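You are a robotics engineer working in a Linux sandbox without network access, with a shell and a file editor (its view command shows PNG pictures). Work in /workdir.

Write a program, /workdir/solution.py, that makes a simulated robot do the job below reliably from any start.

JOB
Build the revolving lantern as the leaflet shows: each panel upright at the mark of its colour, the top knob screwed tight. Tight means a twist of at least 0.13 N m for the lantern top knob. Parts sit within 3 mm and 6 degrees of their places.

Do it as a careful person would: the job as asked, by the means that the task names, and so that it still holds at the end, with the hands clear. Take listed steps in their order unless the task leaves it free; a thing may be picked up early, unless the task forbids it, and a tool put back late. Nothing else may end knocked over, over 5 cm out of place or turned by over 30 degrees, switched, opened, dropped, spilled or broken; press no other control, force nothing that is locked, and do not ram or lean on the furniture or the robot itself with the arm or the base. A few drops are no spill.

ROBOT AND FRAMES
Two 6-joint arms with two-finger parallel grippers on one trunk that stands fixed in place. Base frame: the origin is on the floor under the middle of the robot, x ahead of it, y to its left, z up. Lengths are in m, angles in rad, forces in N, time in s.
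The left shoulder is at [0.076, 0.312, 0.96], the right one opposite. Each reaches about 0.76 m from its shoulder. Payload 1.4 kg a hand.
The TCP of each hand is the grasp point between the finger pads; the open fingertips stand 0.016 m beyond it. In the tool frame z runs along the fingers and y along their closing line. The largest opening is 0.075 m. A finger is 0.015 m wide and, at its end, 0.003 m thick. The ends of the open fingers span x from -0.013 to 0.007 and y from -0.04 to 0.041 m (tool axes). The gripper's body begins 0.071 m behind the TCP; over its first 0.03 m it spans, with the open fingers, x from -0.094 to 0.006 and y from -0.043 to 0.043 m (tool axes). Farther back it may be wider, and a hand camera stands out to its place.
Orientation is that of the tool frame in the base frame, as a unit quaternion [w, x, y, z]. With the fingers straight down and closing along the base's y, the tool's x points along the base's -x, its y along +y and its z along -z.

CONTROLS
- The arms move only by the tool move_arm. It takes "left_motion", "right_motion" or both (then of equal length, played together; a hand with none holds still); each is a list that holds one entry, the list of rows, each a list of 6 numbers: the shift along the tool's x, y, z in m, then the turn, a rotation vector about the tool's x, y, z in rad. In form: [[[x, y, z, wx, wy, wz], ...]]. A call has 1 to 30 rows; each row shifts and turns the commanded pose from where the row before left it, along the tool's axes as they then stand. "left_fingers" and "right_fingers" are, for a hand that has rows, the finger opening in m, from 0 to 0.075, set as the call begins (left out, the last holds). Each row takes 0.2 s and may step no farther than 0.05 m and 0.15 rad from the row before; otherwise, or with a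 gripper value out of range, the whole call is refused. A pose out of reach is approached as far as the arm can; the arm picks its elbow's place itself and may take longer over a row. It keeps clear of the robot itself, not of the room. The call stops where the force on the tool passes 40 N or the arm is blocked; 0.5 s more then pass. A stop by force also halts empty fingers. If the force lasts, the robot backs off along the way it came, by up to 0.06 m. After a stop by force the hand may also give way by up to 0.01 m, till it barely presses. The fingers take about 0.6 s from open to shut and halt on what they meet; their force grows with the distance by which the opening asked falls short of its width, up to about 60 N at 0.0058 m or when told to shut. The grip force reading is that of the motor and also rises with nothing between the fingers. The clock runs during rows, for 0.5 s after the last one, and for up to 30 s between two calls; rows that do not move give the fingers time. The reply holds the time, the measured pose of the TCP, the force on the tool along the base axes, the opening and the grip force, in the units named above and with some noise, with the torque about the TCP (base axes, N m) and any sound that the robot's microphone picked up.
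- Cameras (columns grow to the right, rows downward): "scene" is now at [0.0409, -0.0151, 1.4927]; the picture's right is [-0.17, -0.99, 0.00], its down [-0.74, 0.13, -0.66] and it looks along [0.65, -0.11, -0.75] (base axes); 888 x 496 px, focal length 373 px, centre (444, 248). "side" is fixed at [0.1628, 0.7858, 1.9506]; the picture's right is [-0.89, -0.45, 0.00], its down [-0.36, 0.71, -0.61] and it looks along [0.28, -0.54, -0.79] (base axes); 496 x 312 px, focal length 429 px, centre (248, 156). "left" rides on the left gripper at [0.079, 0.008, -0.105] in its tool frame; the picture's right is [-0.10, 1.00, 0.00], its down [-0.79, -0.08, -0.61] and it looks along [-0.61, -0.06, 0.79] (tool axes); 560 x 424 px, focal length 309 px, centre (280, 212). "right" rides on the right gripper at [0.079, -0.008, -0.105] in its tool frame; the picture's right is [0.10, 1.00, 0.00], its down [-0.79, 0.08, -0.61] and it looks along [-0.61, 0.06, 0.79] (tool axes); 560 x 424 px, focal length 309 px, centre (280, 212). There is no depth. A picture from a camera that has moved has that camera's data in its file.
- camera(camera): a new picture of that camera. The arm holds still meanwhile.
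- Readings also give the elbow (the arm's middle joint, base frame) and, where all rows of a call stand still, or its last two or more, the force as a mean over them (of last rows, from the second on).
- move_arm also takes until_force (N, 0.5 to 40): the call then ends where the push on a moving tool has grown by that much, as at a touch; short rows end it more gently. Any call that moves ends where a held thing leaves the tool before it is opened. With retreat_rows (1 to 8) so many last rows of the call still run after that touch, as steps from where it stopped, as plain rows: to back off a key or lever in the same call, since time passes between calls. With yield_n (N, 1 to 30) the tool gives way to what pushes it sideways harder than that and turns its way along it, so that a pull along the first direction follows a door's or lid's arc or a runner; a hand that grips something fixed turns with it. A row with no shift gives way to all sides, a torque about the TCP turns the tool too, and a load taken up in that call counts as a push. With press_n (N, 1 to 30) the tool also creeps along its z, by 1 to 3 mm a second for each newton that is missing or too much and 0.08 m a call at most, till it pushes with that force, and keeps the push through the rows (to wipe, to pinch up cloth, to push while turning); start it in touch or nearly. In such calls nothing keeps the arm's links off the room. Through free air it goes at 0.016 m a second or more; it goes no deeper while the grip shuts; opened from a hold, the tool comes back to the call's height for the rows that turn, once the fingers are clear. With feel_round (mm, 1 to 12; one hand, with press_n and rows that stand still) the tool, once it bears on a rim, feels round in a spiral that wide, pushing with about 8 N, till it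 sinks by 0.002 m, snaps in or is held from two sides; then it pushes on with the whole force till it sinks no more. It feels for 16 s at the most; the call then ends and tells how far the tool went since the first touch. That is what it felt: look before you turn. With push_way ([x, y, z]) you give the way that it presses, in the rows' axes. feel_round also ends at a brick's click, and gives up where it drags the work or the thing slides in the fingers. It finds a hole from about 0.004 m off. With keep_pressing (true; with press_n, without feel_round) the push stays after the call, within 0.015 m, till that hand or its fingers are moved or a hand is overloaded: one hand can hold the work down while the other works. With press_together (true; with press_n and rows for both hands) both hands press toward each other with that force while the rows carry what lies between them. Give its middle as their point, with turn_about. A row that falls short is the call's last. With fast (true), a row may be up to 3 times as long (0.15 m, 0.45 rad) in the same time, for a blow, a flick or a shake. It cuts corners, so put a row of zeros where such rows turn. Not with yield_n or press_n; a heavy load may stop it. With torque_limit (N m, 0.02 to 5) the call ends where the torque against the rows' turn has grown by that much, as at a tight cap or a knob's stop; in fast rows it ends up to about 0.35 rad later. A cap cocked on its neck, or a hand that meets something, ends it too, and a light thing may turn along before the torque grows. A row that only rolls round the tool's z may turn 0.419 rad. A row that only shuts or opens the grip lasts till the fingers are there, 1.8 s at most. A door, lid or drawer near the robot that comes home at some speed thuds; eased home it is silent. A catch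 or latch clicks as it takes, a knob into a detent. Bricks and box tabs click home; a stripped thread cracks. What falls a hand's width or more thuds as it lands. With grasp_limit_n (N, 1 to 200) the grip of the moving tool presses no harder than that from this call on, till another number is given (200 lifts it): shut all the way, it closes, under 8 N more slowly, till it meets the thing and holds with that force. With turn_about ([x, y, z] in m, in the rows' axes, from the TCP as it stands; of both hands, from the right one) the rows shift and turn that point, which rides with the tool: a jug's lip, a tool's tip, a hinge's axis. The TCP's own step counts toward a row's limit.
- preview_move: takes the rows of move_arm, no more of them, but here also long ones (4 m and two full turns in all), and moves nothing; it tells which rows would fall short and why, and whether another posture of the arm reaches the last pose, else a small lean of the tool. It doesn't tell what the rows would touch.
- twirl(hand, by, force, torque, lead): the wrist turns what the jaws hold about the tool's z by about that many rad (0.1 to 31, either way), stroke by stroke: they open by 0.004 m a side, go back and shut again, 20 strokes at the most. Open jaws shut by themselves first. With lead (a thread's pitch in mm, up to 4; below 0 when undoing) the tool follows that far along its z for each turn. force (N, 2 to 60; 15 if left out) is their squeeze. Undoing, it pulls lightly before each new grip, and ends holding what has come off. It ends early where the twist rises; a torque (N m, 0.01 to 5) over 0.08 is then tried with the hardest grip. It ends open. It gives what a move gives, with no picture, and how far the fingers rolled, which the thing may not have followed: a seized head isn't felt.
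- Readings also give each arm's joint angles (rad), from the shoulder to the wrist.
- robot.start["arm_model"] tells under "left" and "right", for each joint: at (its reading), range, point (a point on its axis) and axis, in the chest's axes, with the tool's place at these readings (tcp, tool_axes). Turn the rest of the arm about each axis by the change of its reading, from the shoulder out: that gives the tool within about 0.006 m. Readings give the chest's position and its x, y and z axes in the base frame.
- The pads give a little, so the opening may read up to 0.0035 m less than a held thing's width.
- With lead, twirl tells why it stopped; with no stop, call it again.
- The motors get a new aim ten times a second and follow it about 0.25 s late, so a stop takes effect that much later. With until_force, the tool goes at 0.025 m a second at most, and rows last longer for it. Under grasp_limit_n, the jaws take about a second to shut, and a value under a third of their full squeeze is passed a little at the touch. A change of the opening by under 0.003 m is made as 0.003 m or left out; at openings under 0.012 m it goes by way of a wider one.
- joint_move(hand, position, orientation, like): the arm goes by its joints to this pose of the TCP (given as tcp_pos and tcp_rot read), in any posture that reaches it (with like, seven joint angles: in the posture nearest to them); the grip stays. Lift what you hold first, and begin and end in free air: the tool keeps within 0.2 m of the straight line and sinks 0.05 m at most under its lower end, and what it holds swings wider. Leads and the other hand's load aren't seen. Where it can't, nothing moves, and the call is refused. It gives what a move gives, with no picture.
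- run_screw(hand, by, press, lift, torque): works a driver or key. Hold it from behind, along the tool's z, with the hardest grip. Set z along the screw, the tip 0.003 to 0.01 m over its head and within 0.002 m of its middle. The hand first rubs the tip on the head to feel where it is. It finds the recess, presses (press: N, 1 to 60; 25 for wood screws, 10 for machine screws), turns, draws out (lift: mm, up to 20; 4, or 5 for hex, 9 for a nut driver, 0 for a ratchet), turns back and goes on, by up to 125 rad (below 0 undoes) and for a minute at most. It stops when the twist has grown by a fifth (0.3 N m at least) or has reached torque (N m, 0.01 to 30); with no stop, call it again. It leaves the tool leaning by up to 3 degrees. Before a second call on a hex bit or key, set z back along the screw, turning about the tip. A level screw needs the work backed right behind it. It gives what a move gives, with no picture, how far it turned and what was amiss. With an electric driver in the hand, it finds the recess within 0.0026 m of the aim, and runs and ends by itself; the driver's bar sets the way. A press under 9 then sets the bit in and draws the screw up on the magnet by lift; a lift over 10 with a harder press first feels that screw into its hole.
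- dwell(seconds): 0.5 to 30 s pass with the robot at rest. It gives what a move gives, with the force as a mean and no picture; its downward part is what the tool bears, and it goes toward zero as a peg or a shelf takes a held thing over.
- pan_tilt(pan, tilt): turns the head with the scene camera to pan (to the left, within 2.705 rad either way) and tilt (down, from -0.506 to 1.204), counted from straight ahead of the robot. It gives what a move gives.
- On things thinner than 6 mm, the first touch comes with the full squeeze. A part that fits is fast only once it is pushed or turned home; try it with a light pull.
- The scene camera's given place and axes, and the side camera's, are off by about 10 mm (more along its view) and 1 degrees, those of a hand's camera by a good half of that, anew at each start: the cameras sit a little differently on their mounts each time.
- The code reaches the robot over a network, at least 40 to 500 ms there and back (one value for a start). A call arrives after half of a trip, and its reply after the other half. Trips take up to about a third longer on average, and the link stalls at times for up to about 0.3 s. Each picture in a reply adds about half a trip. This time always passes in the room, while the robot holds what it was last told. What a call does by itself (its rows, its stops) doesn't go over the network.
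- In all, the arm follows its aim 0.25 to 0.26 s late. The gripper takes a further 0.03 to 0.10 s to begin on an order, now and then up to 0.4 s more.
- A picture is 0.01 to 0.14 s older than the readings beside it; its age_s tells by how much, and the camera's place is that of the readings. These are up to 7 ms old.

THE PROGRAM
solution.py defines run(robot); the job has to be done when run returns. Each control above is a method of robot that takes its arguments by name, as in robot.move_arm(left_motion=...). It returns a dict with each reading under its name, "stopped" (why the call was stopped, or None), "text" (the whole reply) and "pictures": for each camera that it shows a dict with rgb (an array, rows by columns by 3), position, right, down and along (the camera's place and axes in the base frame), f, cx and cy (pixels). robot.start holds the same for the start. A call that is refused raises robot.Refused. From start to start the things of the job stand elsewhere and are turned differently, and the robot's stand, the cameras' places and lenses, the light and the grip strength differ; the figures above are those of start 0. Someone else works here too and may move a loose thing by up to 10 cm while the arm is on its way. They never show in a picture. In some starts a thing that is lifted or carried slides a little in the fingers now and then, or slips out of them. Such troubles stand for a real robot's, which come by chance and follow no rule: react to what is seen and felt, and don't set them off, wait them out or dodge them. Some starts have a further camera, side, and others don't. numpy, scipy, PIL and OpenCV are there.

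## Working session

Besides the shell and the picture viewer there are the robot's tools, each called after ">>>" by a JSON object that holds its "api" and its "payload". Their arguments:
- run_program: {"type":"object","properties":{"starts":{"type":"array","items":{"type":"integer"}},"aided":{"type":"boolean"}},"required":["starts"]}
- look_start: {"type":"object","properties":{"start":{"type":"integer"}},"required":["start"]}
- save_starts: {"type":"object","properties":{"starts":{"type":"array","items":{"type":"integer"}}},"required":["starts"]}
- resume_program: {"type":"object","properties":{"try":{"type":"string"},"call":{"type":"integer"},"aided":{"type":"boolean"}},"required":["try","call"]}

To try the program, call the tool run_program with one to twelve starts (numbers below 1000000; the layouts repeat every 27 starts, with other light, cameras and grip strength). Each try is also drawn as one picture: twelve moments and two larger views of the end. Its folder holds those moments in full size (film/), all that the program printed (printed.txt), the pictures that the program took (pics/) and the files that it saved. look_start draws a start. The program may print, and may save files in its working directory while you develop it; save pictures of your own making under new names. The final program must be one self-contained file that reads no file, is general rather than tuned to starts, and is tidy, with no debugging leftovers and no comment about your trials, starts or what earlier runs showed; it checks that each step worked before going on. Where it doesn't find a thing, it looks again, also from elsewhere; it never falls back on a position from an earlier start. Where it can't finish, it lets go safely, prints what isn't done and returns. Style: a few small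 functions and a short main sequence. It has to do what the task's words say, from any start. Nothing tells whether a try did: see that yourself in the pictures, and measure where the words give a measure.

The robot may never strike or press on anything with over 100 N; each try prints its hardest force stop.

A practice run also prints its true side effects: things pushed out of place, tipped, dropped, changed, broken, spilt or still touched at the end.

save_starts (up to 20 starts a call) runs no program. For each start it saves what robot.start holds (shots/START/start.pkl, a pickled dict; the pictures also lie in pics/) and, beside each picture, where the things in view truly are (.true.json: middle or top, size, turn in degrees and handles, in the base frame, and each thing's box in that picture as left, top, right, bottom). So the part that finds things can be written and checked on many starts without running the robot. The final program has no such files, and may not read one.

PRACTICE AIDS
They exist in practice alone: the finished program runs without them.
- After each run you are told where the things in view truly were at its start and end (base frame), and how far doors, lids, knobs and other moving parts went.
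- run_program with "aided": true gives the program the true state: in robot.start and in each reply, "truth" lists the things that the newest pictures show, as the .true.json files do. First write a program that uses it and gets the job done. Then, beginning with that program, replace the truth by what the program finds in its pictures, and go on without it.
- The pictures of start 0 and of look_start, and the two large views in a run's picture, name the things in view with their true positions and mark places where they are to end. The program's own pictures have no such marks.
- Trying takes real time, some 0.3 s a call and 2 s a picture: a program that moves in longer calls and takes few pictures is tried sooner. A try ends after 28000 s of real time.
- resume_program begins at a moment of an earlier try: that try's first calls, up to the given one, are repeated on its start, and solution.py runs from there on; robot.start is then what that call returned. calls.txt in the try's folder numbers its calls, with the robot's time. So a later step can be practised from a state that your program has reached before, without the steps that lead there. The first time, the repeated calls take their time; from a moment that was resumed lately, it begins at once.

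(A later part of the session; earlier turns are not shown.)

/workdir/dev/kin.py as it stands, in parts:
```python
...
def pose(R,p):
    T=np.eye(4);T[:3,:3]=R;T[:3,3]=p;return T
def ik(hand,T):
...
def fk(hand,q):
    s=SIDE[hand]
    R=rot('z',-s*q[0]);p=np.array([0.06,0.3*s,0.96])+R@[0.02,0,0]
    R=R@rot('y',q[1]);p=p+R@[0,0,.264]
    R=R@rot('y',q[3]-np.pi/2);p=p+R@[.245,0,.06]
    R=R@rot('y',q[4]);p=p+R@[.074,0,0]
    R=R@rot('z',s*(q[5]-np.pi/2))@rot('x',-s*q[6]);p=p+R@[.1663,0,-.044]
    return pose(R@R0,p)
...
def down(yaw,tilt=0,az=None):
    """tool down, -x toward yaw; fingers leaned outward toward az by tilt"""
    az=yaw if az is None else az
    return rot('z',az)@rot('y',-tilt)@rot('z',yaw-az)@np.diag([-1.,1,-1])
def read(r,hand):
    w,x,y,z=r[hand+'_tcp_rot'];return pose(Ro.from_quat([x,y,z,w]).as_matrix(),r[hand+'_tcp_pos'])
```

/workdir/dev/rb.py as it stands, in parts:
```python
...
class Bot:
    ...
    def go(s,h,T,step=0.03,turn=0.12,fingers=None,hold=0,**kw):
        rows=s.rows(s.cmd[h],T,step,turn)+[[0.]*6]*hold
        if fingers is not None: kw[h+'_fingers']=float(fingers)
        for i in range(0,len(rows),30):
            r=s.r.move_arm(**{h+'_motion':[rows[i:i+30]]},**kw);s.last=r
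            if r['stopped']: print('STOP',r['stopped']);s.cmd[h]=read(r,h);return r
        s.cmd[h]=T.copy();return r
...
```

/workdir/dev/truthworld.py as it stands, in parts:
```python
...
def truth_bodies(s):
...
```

```bash
cd /workdir; cat dev/lib.py dev/truthworld.py dev/kin.py dev/rb.py dev/sheet.py dev/zoom.py; cat solution.py
```

```text
import glob,sys,pickle
for _f in sorted(glob.glob('/workdir/src/p*.py')): exec(compile(open(_f).read(),_f,'exec'))
from sheet import sheet
np.set_printoptions(precision=4,suppress=True,linewidth=170)
def draw(view,bodies,others=[],S=1,flip=True,box=None,creases=True):
    im=cv2.resize(view.image.astype(np.uint8),None,fx=S,fy=S,interpolation=cv2.INTER_CUBIC)
    for b in bodies:
        o=Outline(view,[b],[x for x in bodies+others if x is not b],creases)
        for p in o.pixels:
            x,y=(p*S).astype(int);im[y:y+1+(S>2),x:x+1+(S>2)]=(255,0,255)
    if box is not None:
        x,y,w=[int(v*S) for v in box];im=im[max(y,0):y+w,max(x,0):x+w]
    return np.ascontiguousarray(im[::-1,::-1] if flip else im)
PAL=np.array([(90,160,160),(200,30,30),(170,130,70),(110,60,40),(255,160,0),(255,255,255),(255,255,0),(0,200,0),(0,0,255),(60,60,60),(255,0,255)],np.uint8)
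def classes(view,flip=True):
    im=PAL[view.looks.argmax(0)];return np.ascontiguousarray(im[::-1,::-1] if flip else im)
def readpose(r,h):
    w,x,y,z=r[h+'_tcp_rot'];return frame(Rotation.from_quat([x,y,z,w]).as_matrix(),r[h+'_tcp_pos'])
from lib import *
import json
def shapes(g=G):
    return {'lantern base':base_shape(g),'battery tea light':light_shape(g),'paper fish drum':drum_shape(g),'grooved post':post_shape(g),'carp panel':panel_shape('red',g),'moon panel':panel_shape('yellow',g),'lotus panel':panel_shape('green',g),'boat panel':panel_shape('blue',g),'lantern roof':roof_shape(g),'lantern top knob':knob_shape(g),'slotted block':rack_shape(g),'post block':stand_shape(g)}
SH=shapes()
FING=[finger_shape(s) for s in (1,-1)]
def truth_bodies(s):
    T={}
    for f in glob.glob(f'/workdir/shots/{s%27}/pics/*.true.json')+glob.glob(f'/workdir/shots/{s%27+27}/pics/*.true.json'):
        for t in json.load(open(f))['things']: T[(t['name'],tuple(t['centre']))]=t
    out=[]
    for (n,c),t in sorted(T.items()):
        R=rz(t['yaw']*DEG)
        if 'knob' in n: R=R@ry(-np.pi/2)
        out.append(Body(n,SH[n],frame(R,np.array(c)-R@SH[n].middle)))
    return out
def hand_bodies(T,w):
    return [Body('finger',FING[i],T@frame(p=(0,s*w/2,0))) for i,s in enumerate((1,-1))]+[Body('palm',PALM,T)]+[Body('palm',KNUCKLE,T@frame(p=(0,s*(w/2+.013),0))) for s in (1,-1)]
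import numpy as np
from scipy.spatial.transform import Rotation as Ro
R0=np.array([[0,0,1.],[0,1,0],[-1,0,0]])
SIDE={'left':1,'right':-1}
def rot(axis,a): return Ro.from_euler(axis,a).as_matrix()
def pose(R,p):
    T=np.eye(4);T[:3,:3]=R;T[:3,3]=p;return T
def ik(hand,T):
    s=SIDE[hand];R=T[:3,:3]
    W=T[:3,3]-0.1663*R[:,2]-0.044*R[:,0]-[0.06,0.3*s,0.96]
    a=np.arctan2(W[1],W[0])
    ph,ps,ro=Ro.from_matrix(rot('z',-a)@R@R0.T).as_euler('YZX')
    r=np.hypot(W[0],W[1])-0.02-0.074*np.cos(ph);z=W[2]+0.074*np.sin(ph)
    L1,L2=0.264,np.hypot(.245,.06);d=np.hypot(r,z)
    c=(d*d-L1*L1-L2*L2)/(2*L1*L2)
    if abs(c)>1: return None
    e=np.arccos(c)
    q2=np.arctan2(r,z)-np.arctan2(L2*np.sin(e),L1+L2*np.cos(e))
    q3=e+np.arctan2(.06,.245)
    return np.array([-s*a,q2,0,q3,ph-q2-q3+np.pi/2,np.pi/2+s*ps,-s*ro])
def fk(hand,q):
    s=SIDE[hand]
    R=rot('z',-s*q[0]);p=np.array([0.06,0.3*s,0.96])+R@[0.02,0,0]
    R=R@rot('y',q[1]);p=p+R@[0,0,.264]
    R=R@rot('y',q[3]-np.pi/2);p=p+R@[.245,0,.06]
    R=R@rot('y',q[4]);p=p+R@[.074,0,0]
    R=R@rot('z',s*(q[5]-np.pi/2))@rot('x',-s*q[6]);p=p+R@[.1663,0,-.044]
    return pose(R@R0,p)
LO=np.array([-2.58,-1.535,-1,0.035,-1.535,0.035,-2.059]);HI=np.array([3.0,2.059,1,3.05,1.535,3.1,2.059])
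def margin(hand,T):
    q=ik(hand,T)
    if q is None: return -1
    return min((q-LO).min(),(HI-q).min(),q[3]-0.24-0.3)
def down(yaw,tilt=0,az=None):
    """tool down, -x toward yaw; fingers leaned outward toward az by tilt"""
    az=yaw if az is None else az
    return rot('z',az)@rot('y',-tilt)@rot('z',yaw-az)@np.diag([-1.,1,-1])
def read(r,hand):
    w,x,y,z=r[hand+'_tcp_rot'];return pose(Ro.from_quat([x,y,z,w]).as_matrix(),r[hand+'_tcp_pos'])
import pickle,numpy as np
from kin import *
np.set_printoptions(precision=4,suppress=True,linewidth=170)
class Bot:
    def __init__(s,robot):
        s.r=robot;s.last=robot.start;s.cmd={h:read(robot.start,h) for h in SIDE};s.log=[]
        s.truth={}
        s.note(robot.start)
    def note(s,r):
        for t in r.get('truth') or []:
            s.truth.setdefault(t['name'],t)
    def T(s,name): return np.array(s.truth[name]['centre']),np.radians(s.truth[name]['yaw'])
    def rows(s,A,B,step=0.03,turn=0.12):
        d=B[:3,3]-A[:3,3];w=Ro.from_matrix(A[:3,:3].T@B[:3,:3]).as_rotvec()
        n=max(1,int(np.ceil(max(np.linalg.norm(d)/step,np.linalg.norm(w)/turn))))
        out=[]
        for i in range(n):
            R=A[:3,:3]@Ro.from_rotvec(w*i/n).as_matrix()
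            out.append([float(v) for v in np.r_[R.T@d/n,w/n]])
        return out
    def go(s,h,T,step=0.03,turn=0.12,fingers=None,hold=0,**kw):
        rows=s.rows(s.cmd[h],T,step,turn)+[[0.]*6]*hold
        if fingers is not None: kw[h+'_fingers']=float(fingers)
        for i in range(0,len(rows),30):
            r=s.r.move_arm(**{h+'_motion':[rows[i:i+30]]},**kw);s.last=r
            if r['stopped']: print('STOP',r['stopped']);s.cmd[h]=read(r,h);return r
        s.cmd[h]=T.copy();return r
    def snap(s,cam,tag=''):
        r=s.r.camera(camera=cam);p=r['pictures'][cam]
        s.log.append(dict(cam=cam,tag=tag,pic=p,truth=r.get('truth'),read={k:v for k,v in s.last.items() if k not in('pictures','text','truth')}))
        return p
    def save(s): pickle.dump(s.log,open('log.pkl','wb'))
CAM={h:np.array([0.079,0.008*SIDE[h],-0.105]) for h in SIDE}
import sys,pickle,cv2,numpy as np
def sheet(ims,cols=3,out='/tmp/a.png',labels=None):
    h=max(i.shape[0] for i in ims);w=max(i.shape[1] for i in ims)
    W=np.zeros((h*((len(ims)+cols-1)//cols),w*cols,3),np.uint8)
    for k,i in enumerate(ims):
        i=np.ascontiguousarray(i)
        if labels: i=i.copy();cv2.putText(i,str(labels[k]),(3,14),0,0.5,(255,255,0),1)
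        W[k//cols*h:k//cols*h+i.shape[0],k%cols*w:k%cols*w+i.shape[1]]=i
    cv2.imwrite(out,W[...,::-1])
if __name__=='__main__':
    L=pickle.load(open(sys.argv[1]+'/log.pkl','rb'))
    idx=eval(sys.argv[2]);cols=int(sys.argv[3]) if len(sys.argv)>3 else 3
    sheet([L[i]['pic']['rgb'][::-1,::-1] if L[i]['cam'] in('left','right') else L[i]['pic']['rgb'] for i in idx],cols,sys.argv[4] if len(sys.argv)>4 else '/tmp/a.png',[f"{i} {L[i]['tag']}" for i in idx])
import sys,pickle,cv2,numpy as np
from sheet import sheet
def crop(im,box,S=560,flip=True):
    if flip: im=im[::-1,::-1]
    x,y,w=box;c=np.ascontiguousarray(im[max(y,0):y+w,max(x,0):x+w])
    return cv2.resize(c,None,fx=S/w,fy=S/w,interpolation=cv2.INTER_CUBIC)
if __name__=='__main__':
    L=pickle.load(open(sys.argv[1]+'/log.pkl','rb'))
    sp=eval(sys.argv[2])
    sheet([crop(L[i]['pic']['rgb'],b,flip=L[i]['cam'] in('left','right')) for i,*b in sp],3,'/tmp/a.png',[str(s) for s in sp])
import sys;sys.path.insert(0,'/workdir/dev')
from rb import *
import time
def run(robot):
    b=Bot(robot);d=np.radians;t0=time.time()
    rng=np.random.default_rng(1)
    for h in SIDE:
        T=b.cmd[h].copy();T[2,3]=1.0;b.go(h,T)
        b.go(h,pose(down(0,0),[0.27,0.42*SIDE[h],1.0]))
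    b.snap('scene')
    for h in SIDE:
        b.go(h,pose(down(0,0),[0.33,0.45*SIDE[h],1.0]))
        for w in (0.075,0.05,0.025,0.0,0.075):
            b.go(h,b.cmd[h],fingers=w,hold=3);b.snap(h,f'w{w}')
            print(h,w,b.last[h+'_gripper_width'],b.last[h+'_finger_force'])
    print('t',time.time()-t0)
    # left hand seen by right camera
    b.go('right',pose(down(d(80),d(35),d(70)),[0.33,-0.08,1.04]),hold=1)
    for yaw in (-130,-85,-40,0,45):
        b.go('left',pose(down(d(yaw),0),[0.33,0.2,0.98]),hold=1,fingers=0.04);b.snap('right',f'hand {yaw}');b.snap('scene',f'hand {yaw}')
    for h in SIDE: b.go(h,pose(down(0,0),[0.27,0.42*SIDE[h],1.0]),fingers=0.075)
    p,_=b.T('lantern base');p[2]=0.76
    for h in SIDE:
        n=0
        while n<14:
            az=np.arctan2(p[1]-0.3*SIDE[h],p[0]-0.06)
            R=down(az+d(rng.uniform(-100,100)),d(rng.uniform(-5,35)),az+d(rng.uniform(-60,60)))
            ray=R@np.array([-0.3,0,0.95]);c=p-ray*rng.uniform(0.29,0.36)
            T=pose(R,c-R@CAM[h])
            if T[2,3]<0.955 or margin(h,T)<0.03: continue
            b.go(h,T,hold=1);b.snap(h,'kin');n+=1
        b.go(h,pose(down(0,0),[0.27,0.42*SIDE[h],1.0]))
    print('t',time.time()-t0)
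    b.save()
```

View /workdir/start0/pics/000_scene.png

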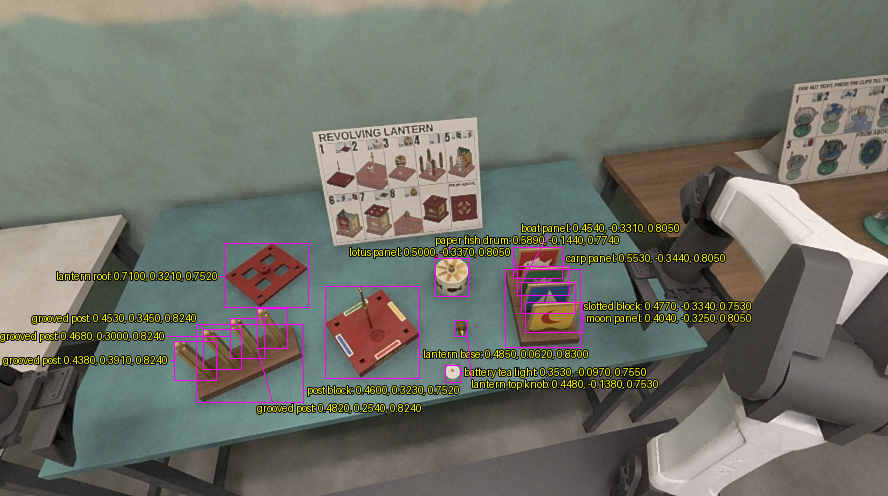

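```bash
cd /workdir; cat > solution.py <<'EOF'
import sys;sys.path.insert(0,'/workdir/dev')
from rb import *
import time
def run(robot):
    b=Bot(robot);d=np.radians;t0=time.time();h='right';rec=[]
    rng=np.random.default_rng(1)
    def note(tag):
        r=b.last
        rec.append(dict(tag=tag,cmd=b.cmd[h].copy(),read=read(r,h),q=r[h+'_joint angles'],f=r[h+'_contact_force'],tq=r[h+'_ft_torque'],t=r['time_s'],stop=r['stopped']))
    for P in (pose(down(d(30),0),[0.36,-0.13,0.99]),pose(down(d(10),d(35)),[0.58,-0.2,0.97])):
        b.go(h,P,hold=1);note('arrive')
        q0=ik(h,P)
        for j in (0,1,3,4,5,6):
            for dq in (0.03,0.034,0.024,0.014,0.0,-0.03,-0.034,0):
                q=q0.copy();q[j]+=dq
                b.go(h,fk(h,q));note(f'j{j} {dq}')
        for k in range(12):
            q=q0+rng.normal(0,0.06,7)*[1,1,0,1,1,1,1]
            b.go(h,fk(h,q));note('rand')
            if k%4==0: b.go(h,b.cmd[h],hold=2);note('wait')
    # press on the table
    P=pose(down(0,0),[0.33,-0.52,0.80]);b.go(h,pose(down(0,0),[0.33,-0.52,0.99]),fingers=0.0);b.go(h,P);note('above')
    r=robot.move_arm(right_motion=[[[0,0,0.01,0,0,0]]*7],until_force=6);b.last=r;print(r['text']);b.cmd[h]=read(r,h);note('touch')
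    for k in range(2):
        b.go(h,b.cmd[h],hold=1);note('still')
    for k in range(4):
        T=b.cmd[h].copy();T[2,3]-=0.005;b.go(h,T);note('press')
    for k in range(7):
        T=b.cmd[h].copy();T[2,3]+=0.005;b.go(h,T);note('unpress')
    T=b.cmd[h].copy();T[2,3]+=0.05;b.go(h,T);note('up')
    pickle.dump(rec,open('rec.pkl','wb'));print(time.time()-t0)
EOF
python3 - <<'EOF'
import sys;sys.path.insert(0,'/workdir/dev')
from truthworld import *
for b in truth_bodies(0): print(b.name,b.pose[:3,3])
EOF
```

```text
battery tea light [ 0.353  -0.097   0.7395]
boat panel [ 0.454  -0.331   0.7455]
carp panel [ 0.553  -0.344   0.7455]
grooved post [0.438 0.391 0.75 ]
grooved post [0.453 0.345 0.75 ]
grooved post [0.468 0.3   0.75 ]
grooved post [0.482 0.254 0.75 ]
lantern base [0.485  0.062  0.7421]
lantern roof [0.71  0.321 0.74 ]
lantern top knob [ 0.4644 -0.1397  0.753 ]
lotus panel [ 0.5    -0.337   0.7455]
moon panel [ 0.404  -0.325   0.7455]
paper fish drum [ 0.589 -0.144  0.74 ]
post block [0.46  0.323 0.74 ]
slotted block [ 0.477 -0.334  0.74 ]
```

>>> {"api": "run_program", "payload": {"starts": [0,2,3], "aided": true}}

```text
start 0: the program ran to its end; ended at 149 s after 145 calls; force stops 0; side effects: none; picture: runs/006_start0/film.png
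truly, at the start (base frame, m): lantern base middle [0.485, 0.062, 0.83], turned -62.0 degrees; battery tea light middle [0.353, -0.097, 0.755], turned 109.0 degrees; paper fish drum middle [0.589, -0.144, 0.774], turned -162.0 degrees; grooved post middle [0.438, 0.391, 0.824], turned -72.0 degrees; grooved post middle [0.453, 0.345, 0.824], turned -72.0 degrees; grooved post middle [0.468, 0.3, 0.824], turned -72.0 degrees; grooved post middle [0.482, 0.254, 0.824], turned -72.0 degrees; carp panel middle [0.553, -0.344, 0.805], turned -97.0 degrees; moon panel middle [0.404, -0.325, 0.805], turned -97.0 degrees; lotus panel middle [0.5, -0.337, 0.805], turned -97.0 degrees; boat panel middle [0.454, -0.331, 0.805], turned -97.0 degrees; lantern roof middle [0.71, 0.321, 0.752], turned -47.0 degrees; lantern top knob middle [0.448, -0.138, 0.753], turned -6.0 degrees; slotted block middle [0.477, -0.334, 0.753], turned -97.0 degrees; post block middle [0.46, 0.323, 0.752], turned -72.0 degrees
truly, at the end (base frame, m): lantern base middle [0.485, 0.062, 0.83], turned -62.0 degrees; battery tea light middle [0.353, -0.097, 0.755], turned 109.0 degrees; paper fish drum middle [0.589, -0.144, 0.774], turned -162.0 degrees; grooved post middle [0.438, 0.391, 0.824], turned -72.0 degrees; grooved post middle [0.453, 0.345, 0.824], turned -72.0 degrees; grooved post middle [0.468, 0.3, 0.824], turned -72.0 degrees; grooved post middle [0.482, 0.254, 0.824], turned -72.0 degrees; carp panel middle [0.553, -0.344, 0.805], turned -97.0 degrees; moon panel middle [0.404, -0.325, 0.805], turned -97.0 degrees; lotus panel middle [0.5, -0.337, 0.805], turned -97.0 degrees; boat panel middle [0.454, -0.331, 0.805], turned -97.0 degrees; lantern roof middle [0.71, 0.321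, 0.752], turned -47.0 degrees; lantern top knob middle [0.448, -0.138, 0.753], turned -6.0 degrees; slotted block middle [0.477, -0.334, 0.753], turned -97.0 degrees; post block middle [0.46, 0.323, 0.752], turned -72.0 degrees
time_s: 135.8
left_tcp_pos: [0.2449, 0.4833, 0.9624]
left_tcp_rot: [0.001, -0.001, 1.0, 0.009]
left_contact_force: [-0.7, -0.2, 0.6]
left_ft_torque: [0.01, 0.01, 0.0]
left_gripper_width: 0.0749
left_finger_force: 0.0
left_joint angles: [-0.668, 0.072, 0.0, 1.82, 1.237, 1.583, -0.667]
left_elbow: [0.0909, 0.3239, 1.2231]
right_tcp_pos: [0.3303, -0.5206, 0.7572]
right_tcp_rot: [0.001, 0.0, 1.0, -0.001]
right_contact_force: [2.2, -1.4, 0.3]
right_ft_torque: [0.0, 0.02, 0.03]
right_gripper_width: 0.0
right_finger_force: 45.8
right_joint angles: [-0.613, 0.707, 0.0, 1.808, 0.625, 1.571, -0.611]
right_elbow: [0.217, -0.4101, 1.161]
right joints allow a turn about the tool's z of: [2.793, -1.396]
chest position: [-0.0, 0.0001, 0.9599]
chest axes: [[1.0, 0.0, 0.0], [0.0, 1.0, -0.0001], [0.0, 0.0001, 1.0]]
head pan, tilt: [-0.171, 0.848]
stopped in row 6 (right hand): the force on the tool changed by as much as was asked; the commanded pose now lies on the row's line, as far along as the tool got
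225.32167077064514

start 2: the program ran to its end; ended at 163 s after 145 calls; force stops 0; side effects: none; picture: runs/006_start2/film.png
truly, at the start (base frame, m): lantern base middle [0.463, 0.077, 0.83], turned 158.0 degrees; battery tea light middle [0.577, 0.283, 0.755], turned 51.0 degrees; paper fish drum middle [0.627, -0.025, 0.774], turned 79.0 degrees; grooved post middle [0.406, 0.494, 0.824], turned -97.0 degrees; grooved post middle [0.4, 0.446, 0.824], turned -97.0 degrees; grooved post middle [0.395, 0.399, 0.824], turned -97.0 degrees; grooved post middle [0.389, 0.351, 0.824], turned -97.0 degrees; carp panel middle [0.568, -0.255, 0.805], turned -93.0 degrees; moon panel middle [0.419, -0.248, 0.805], turned -93.0 degrees; lotus panel middle [0.515, -0.253, 0.805], turned -93.0 degrees; boat panel middle [0.469, -0.25, 0.805], turned -93.0 degrees; lantern roof middle [0.695, 0.456, 0.752], turned 177.0 degrees; lantern top knob middle [0.528, -0.071, 0.753], turned -159.0 degrees; post block middle [0.398, 0.422, 0.752], turned -97.0 degrees; slotted block middle [0.492, -0.251, 0.753], turned -93.0 degrees
truly, at the end (base frame, m): lantern base middle [0.463, 0.077, 0.83], turned 158.0 degrees; battery tea light middle [0.577, 0.283, 0.755], turned 51.0 degrees; paper fish drum middle [0.627, -0.025, 0.774], turned 79.0 degrees; grooved post middle [0.406, 0.494, 0.824], turned -97.0 degrees; grooved post middle [0.4, 0.446, 0.824], turned -97.0 degrees; grooved post middle [0.395, 0.399, 0.824], turned -97.0 degrees; grooved post middle [0.389, 0.351, 0.824], turned -97.0 degrees; carp panel middle [0.568, -0.255, 0.805], turned -93.0 degrees; moon panel middle [0.419, -0.248, 0.805], turned -93.0 degrees; lotus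 panel middle [0.515, -0.253, 0.805], turned -93.0 degrees; boat panel middle [0.469, -0.25, 0.805], turned -93.0 degrees; lantern roof middle [0.695, 0.456, 0.752], turned 177.0 degrees; lantern top knob middle [0.528, -0.071, 0.753], turned -159.0 degrees; post block middle [0.398, 0.422, 0.752], turned -97.0 degrees; slotted block middle [0.492, -0.251, 0.753], turned -93.0 degrees
time_s: 147.7
left_tcp_pos: [0.3347, 0.2111, 0.9643]
left_tcp_rot: [0.001, 0.0, 1.0, 0.0]
left_contact_force: [0.1, -0.2, -0.4]
left_ft_torque: [0.04, 0.01, 0.0]
left_gripper_width: 0.075
left_finger_force: 0.1
left_joint angles: [0.272, 0.223, 0.0, 1.639, 1.278, 1.571, 0.272]
left_elbow: [0.1361, 0.2789, 1.217]
right_tcp_pos: [0.3307, -0.5193, 0.7564]
right_tcp_rot: [0.0, 0.0, 1.0, 0.002]
right_contact_force: [0.4, 0.1, 0.5]
right_ft_torque: [0.01, -0.01, -0.04]
right_gripper_width: 0.0
right_finger_force: 33.3
right_joint angles: [-0.611, 0.71, 0.0, 1.806, 0.628, 1.567, -0.609]
right_elbow: [0.2171, -0.4099, 1.16]
right joints allow a turn about the tool's z of: [2.793, -1.396]
chest position: [-0.0001, -0.0, 0.9602]
chest axes: [[1.0, 0.0, 0.0], [0.0, 1.0, 0.0], [0.0, 0.0, 1.0]]
head pan, tilt: [0.126, 0.976]
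stopped in row 6 (right hand): the force on the tool changed by as much as was asked; the commanded pose now lies on the row's line, as far along as the tool got
243.74309301376343

start 3: the program ran to its end; ended at 147 s after 145 calls; force stops 0; side effects: none; picture: runs/006_start3/film.png
truly, at the start (base frame, m): lantern base middle [0.559, 0.107, 0.83], turned 151.0 degrees; battery tea light middle [0.47, 0.451, 0.755], turned 83.0 degrees; paper fish drum middle [0.653, -0.161, 0.774], turned -27.0 degrees; grooved post middle [0.372, 0.404, 0.824], turned -89.0 degrees; grooved post middle [0.373, 0.356, 0.824], turned -89.0 degrees; grooved post middle [0.373, 0.308, 0.824], turned -89.0 degrees; grooved post middle [0.374, 0.26, 0.824], turned -89.0 degrees; carp panel middle [0.523, -0.261, 0.805], turned -72.0 degrees; moon panel middle [0.38, -0.306, 0.805], turned -72.0 degrees; lotus panel middle [0.472, -0.277, 0.805], turned -72.0 degrees; boat panel middle [0.428, -0.291, 0.805], turned -72.0 degrees; lantern roof middle [0.594, 0.34, 0.752], turned 90.0 degrees; lantern top knob middle [0.522, -0.072, 0.753], turned -172.0 degrees; post block middle [0.373, 0.332, 0.752], turned -89.0 degrees; slotted block middle [0.45, -0.284, 0.753], turned -72.0 degrees
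truly, at the end (base frame, m): lantern base middle [0.559, 0.107, 0.83], turned 151.0 degrees; battery tea light middle [0.47, 0.451, 0.755], turned 83.0 degrees; paper fish drum middle [0.653, -0.161, 0.774], turned -27.0 degrees; grooved post middle [0.372, 0.404, 0.824], turned -89.0 degrees; grooved post middle [0.373, 0.356, 0.824], turned -89.0 degrees; grooved post middle [0.373, 0.308, 0.824], turned -89.0 degrees; grooved post middle [0.374, 0.26, 0.824], turned -89.0 degrees; carp panel middle [0.523, -0.261, 0.805], turned -72.0 degrees; moon panel middle [0.38, -0.306, 0.805], turned -72.0 degrees; lotus panel middle [0.472, -0.277, 0.805], turned -72.0 degrees; boat panel middle [0.428, -0.291, 0.805], turned -72.0 degrees; lantern roof middle [0.594, 0.34, 0.752], turned 90.0 degrees; lantern top knob middle [0.522, -0.072, 0.753], turned -172.0 degrees; post block middle [0.373, 0.332, 0.752], turned -89.0 degrees; slotted block middle [0.45, -0.284, 0.753], turned -72.0 degrees
time_s: 134.2
left_tcp_pos: [0.3384, 0.1994, 0.9643]
left_tcp_rot: [-0.008, -0.001, 1.0, 0.0]
left_contact_force: [-0.9, 0.1, 0.1]
left_ft_torque: [-0.02, 0.04, 0.0]
left_gripper_width: 0.075
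left_finger_force: 0.1
left_joint angles: [0.3, 0.265, 0.0, 1.588, 1.302, 1.567, 0.302]
left_elbow: [0.145, 0.274, 1.2151]
right_tcp_pos: [0.3311, -0.5224, 0.7571]
right_tcp_rot: [0.003, 0.003, 1.0, -0.001]
right_contact_force: [1.0, 0.1, 0.3]
right_ft_torque: [-0.07, -0.01, 0.02]
right_gripper_width: 0.0
right_finger_force: 39.1
right_joint angles: [-0.616, 0.709, 0.0, 1.803, 0.623, 1.569, -0.611]
right_elbow: [0.2169, -0.4108, 1.1601]
right joints allow a turn about the tool's z of: [2.793, -1.396]
chest position: [-0.0, -0.0001, 0.9601]
chest axes: [[1.0, 0.0, 0.0], [0.0, 1.0, 0.0], [0.0, 0.0, 1.0]]
head pan, tilt: [0.262, 1.03]
stopped in row 6 (right hand): the force on the tool changed by as much as was asked; the commanded pose now lies on the row's line, as far along as the tool got
222.70020174980164
```

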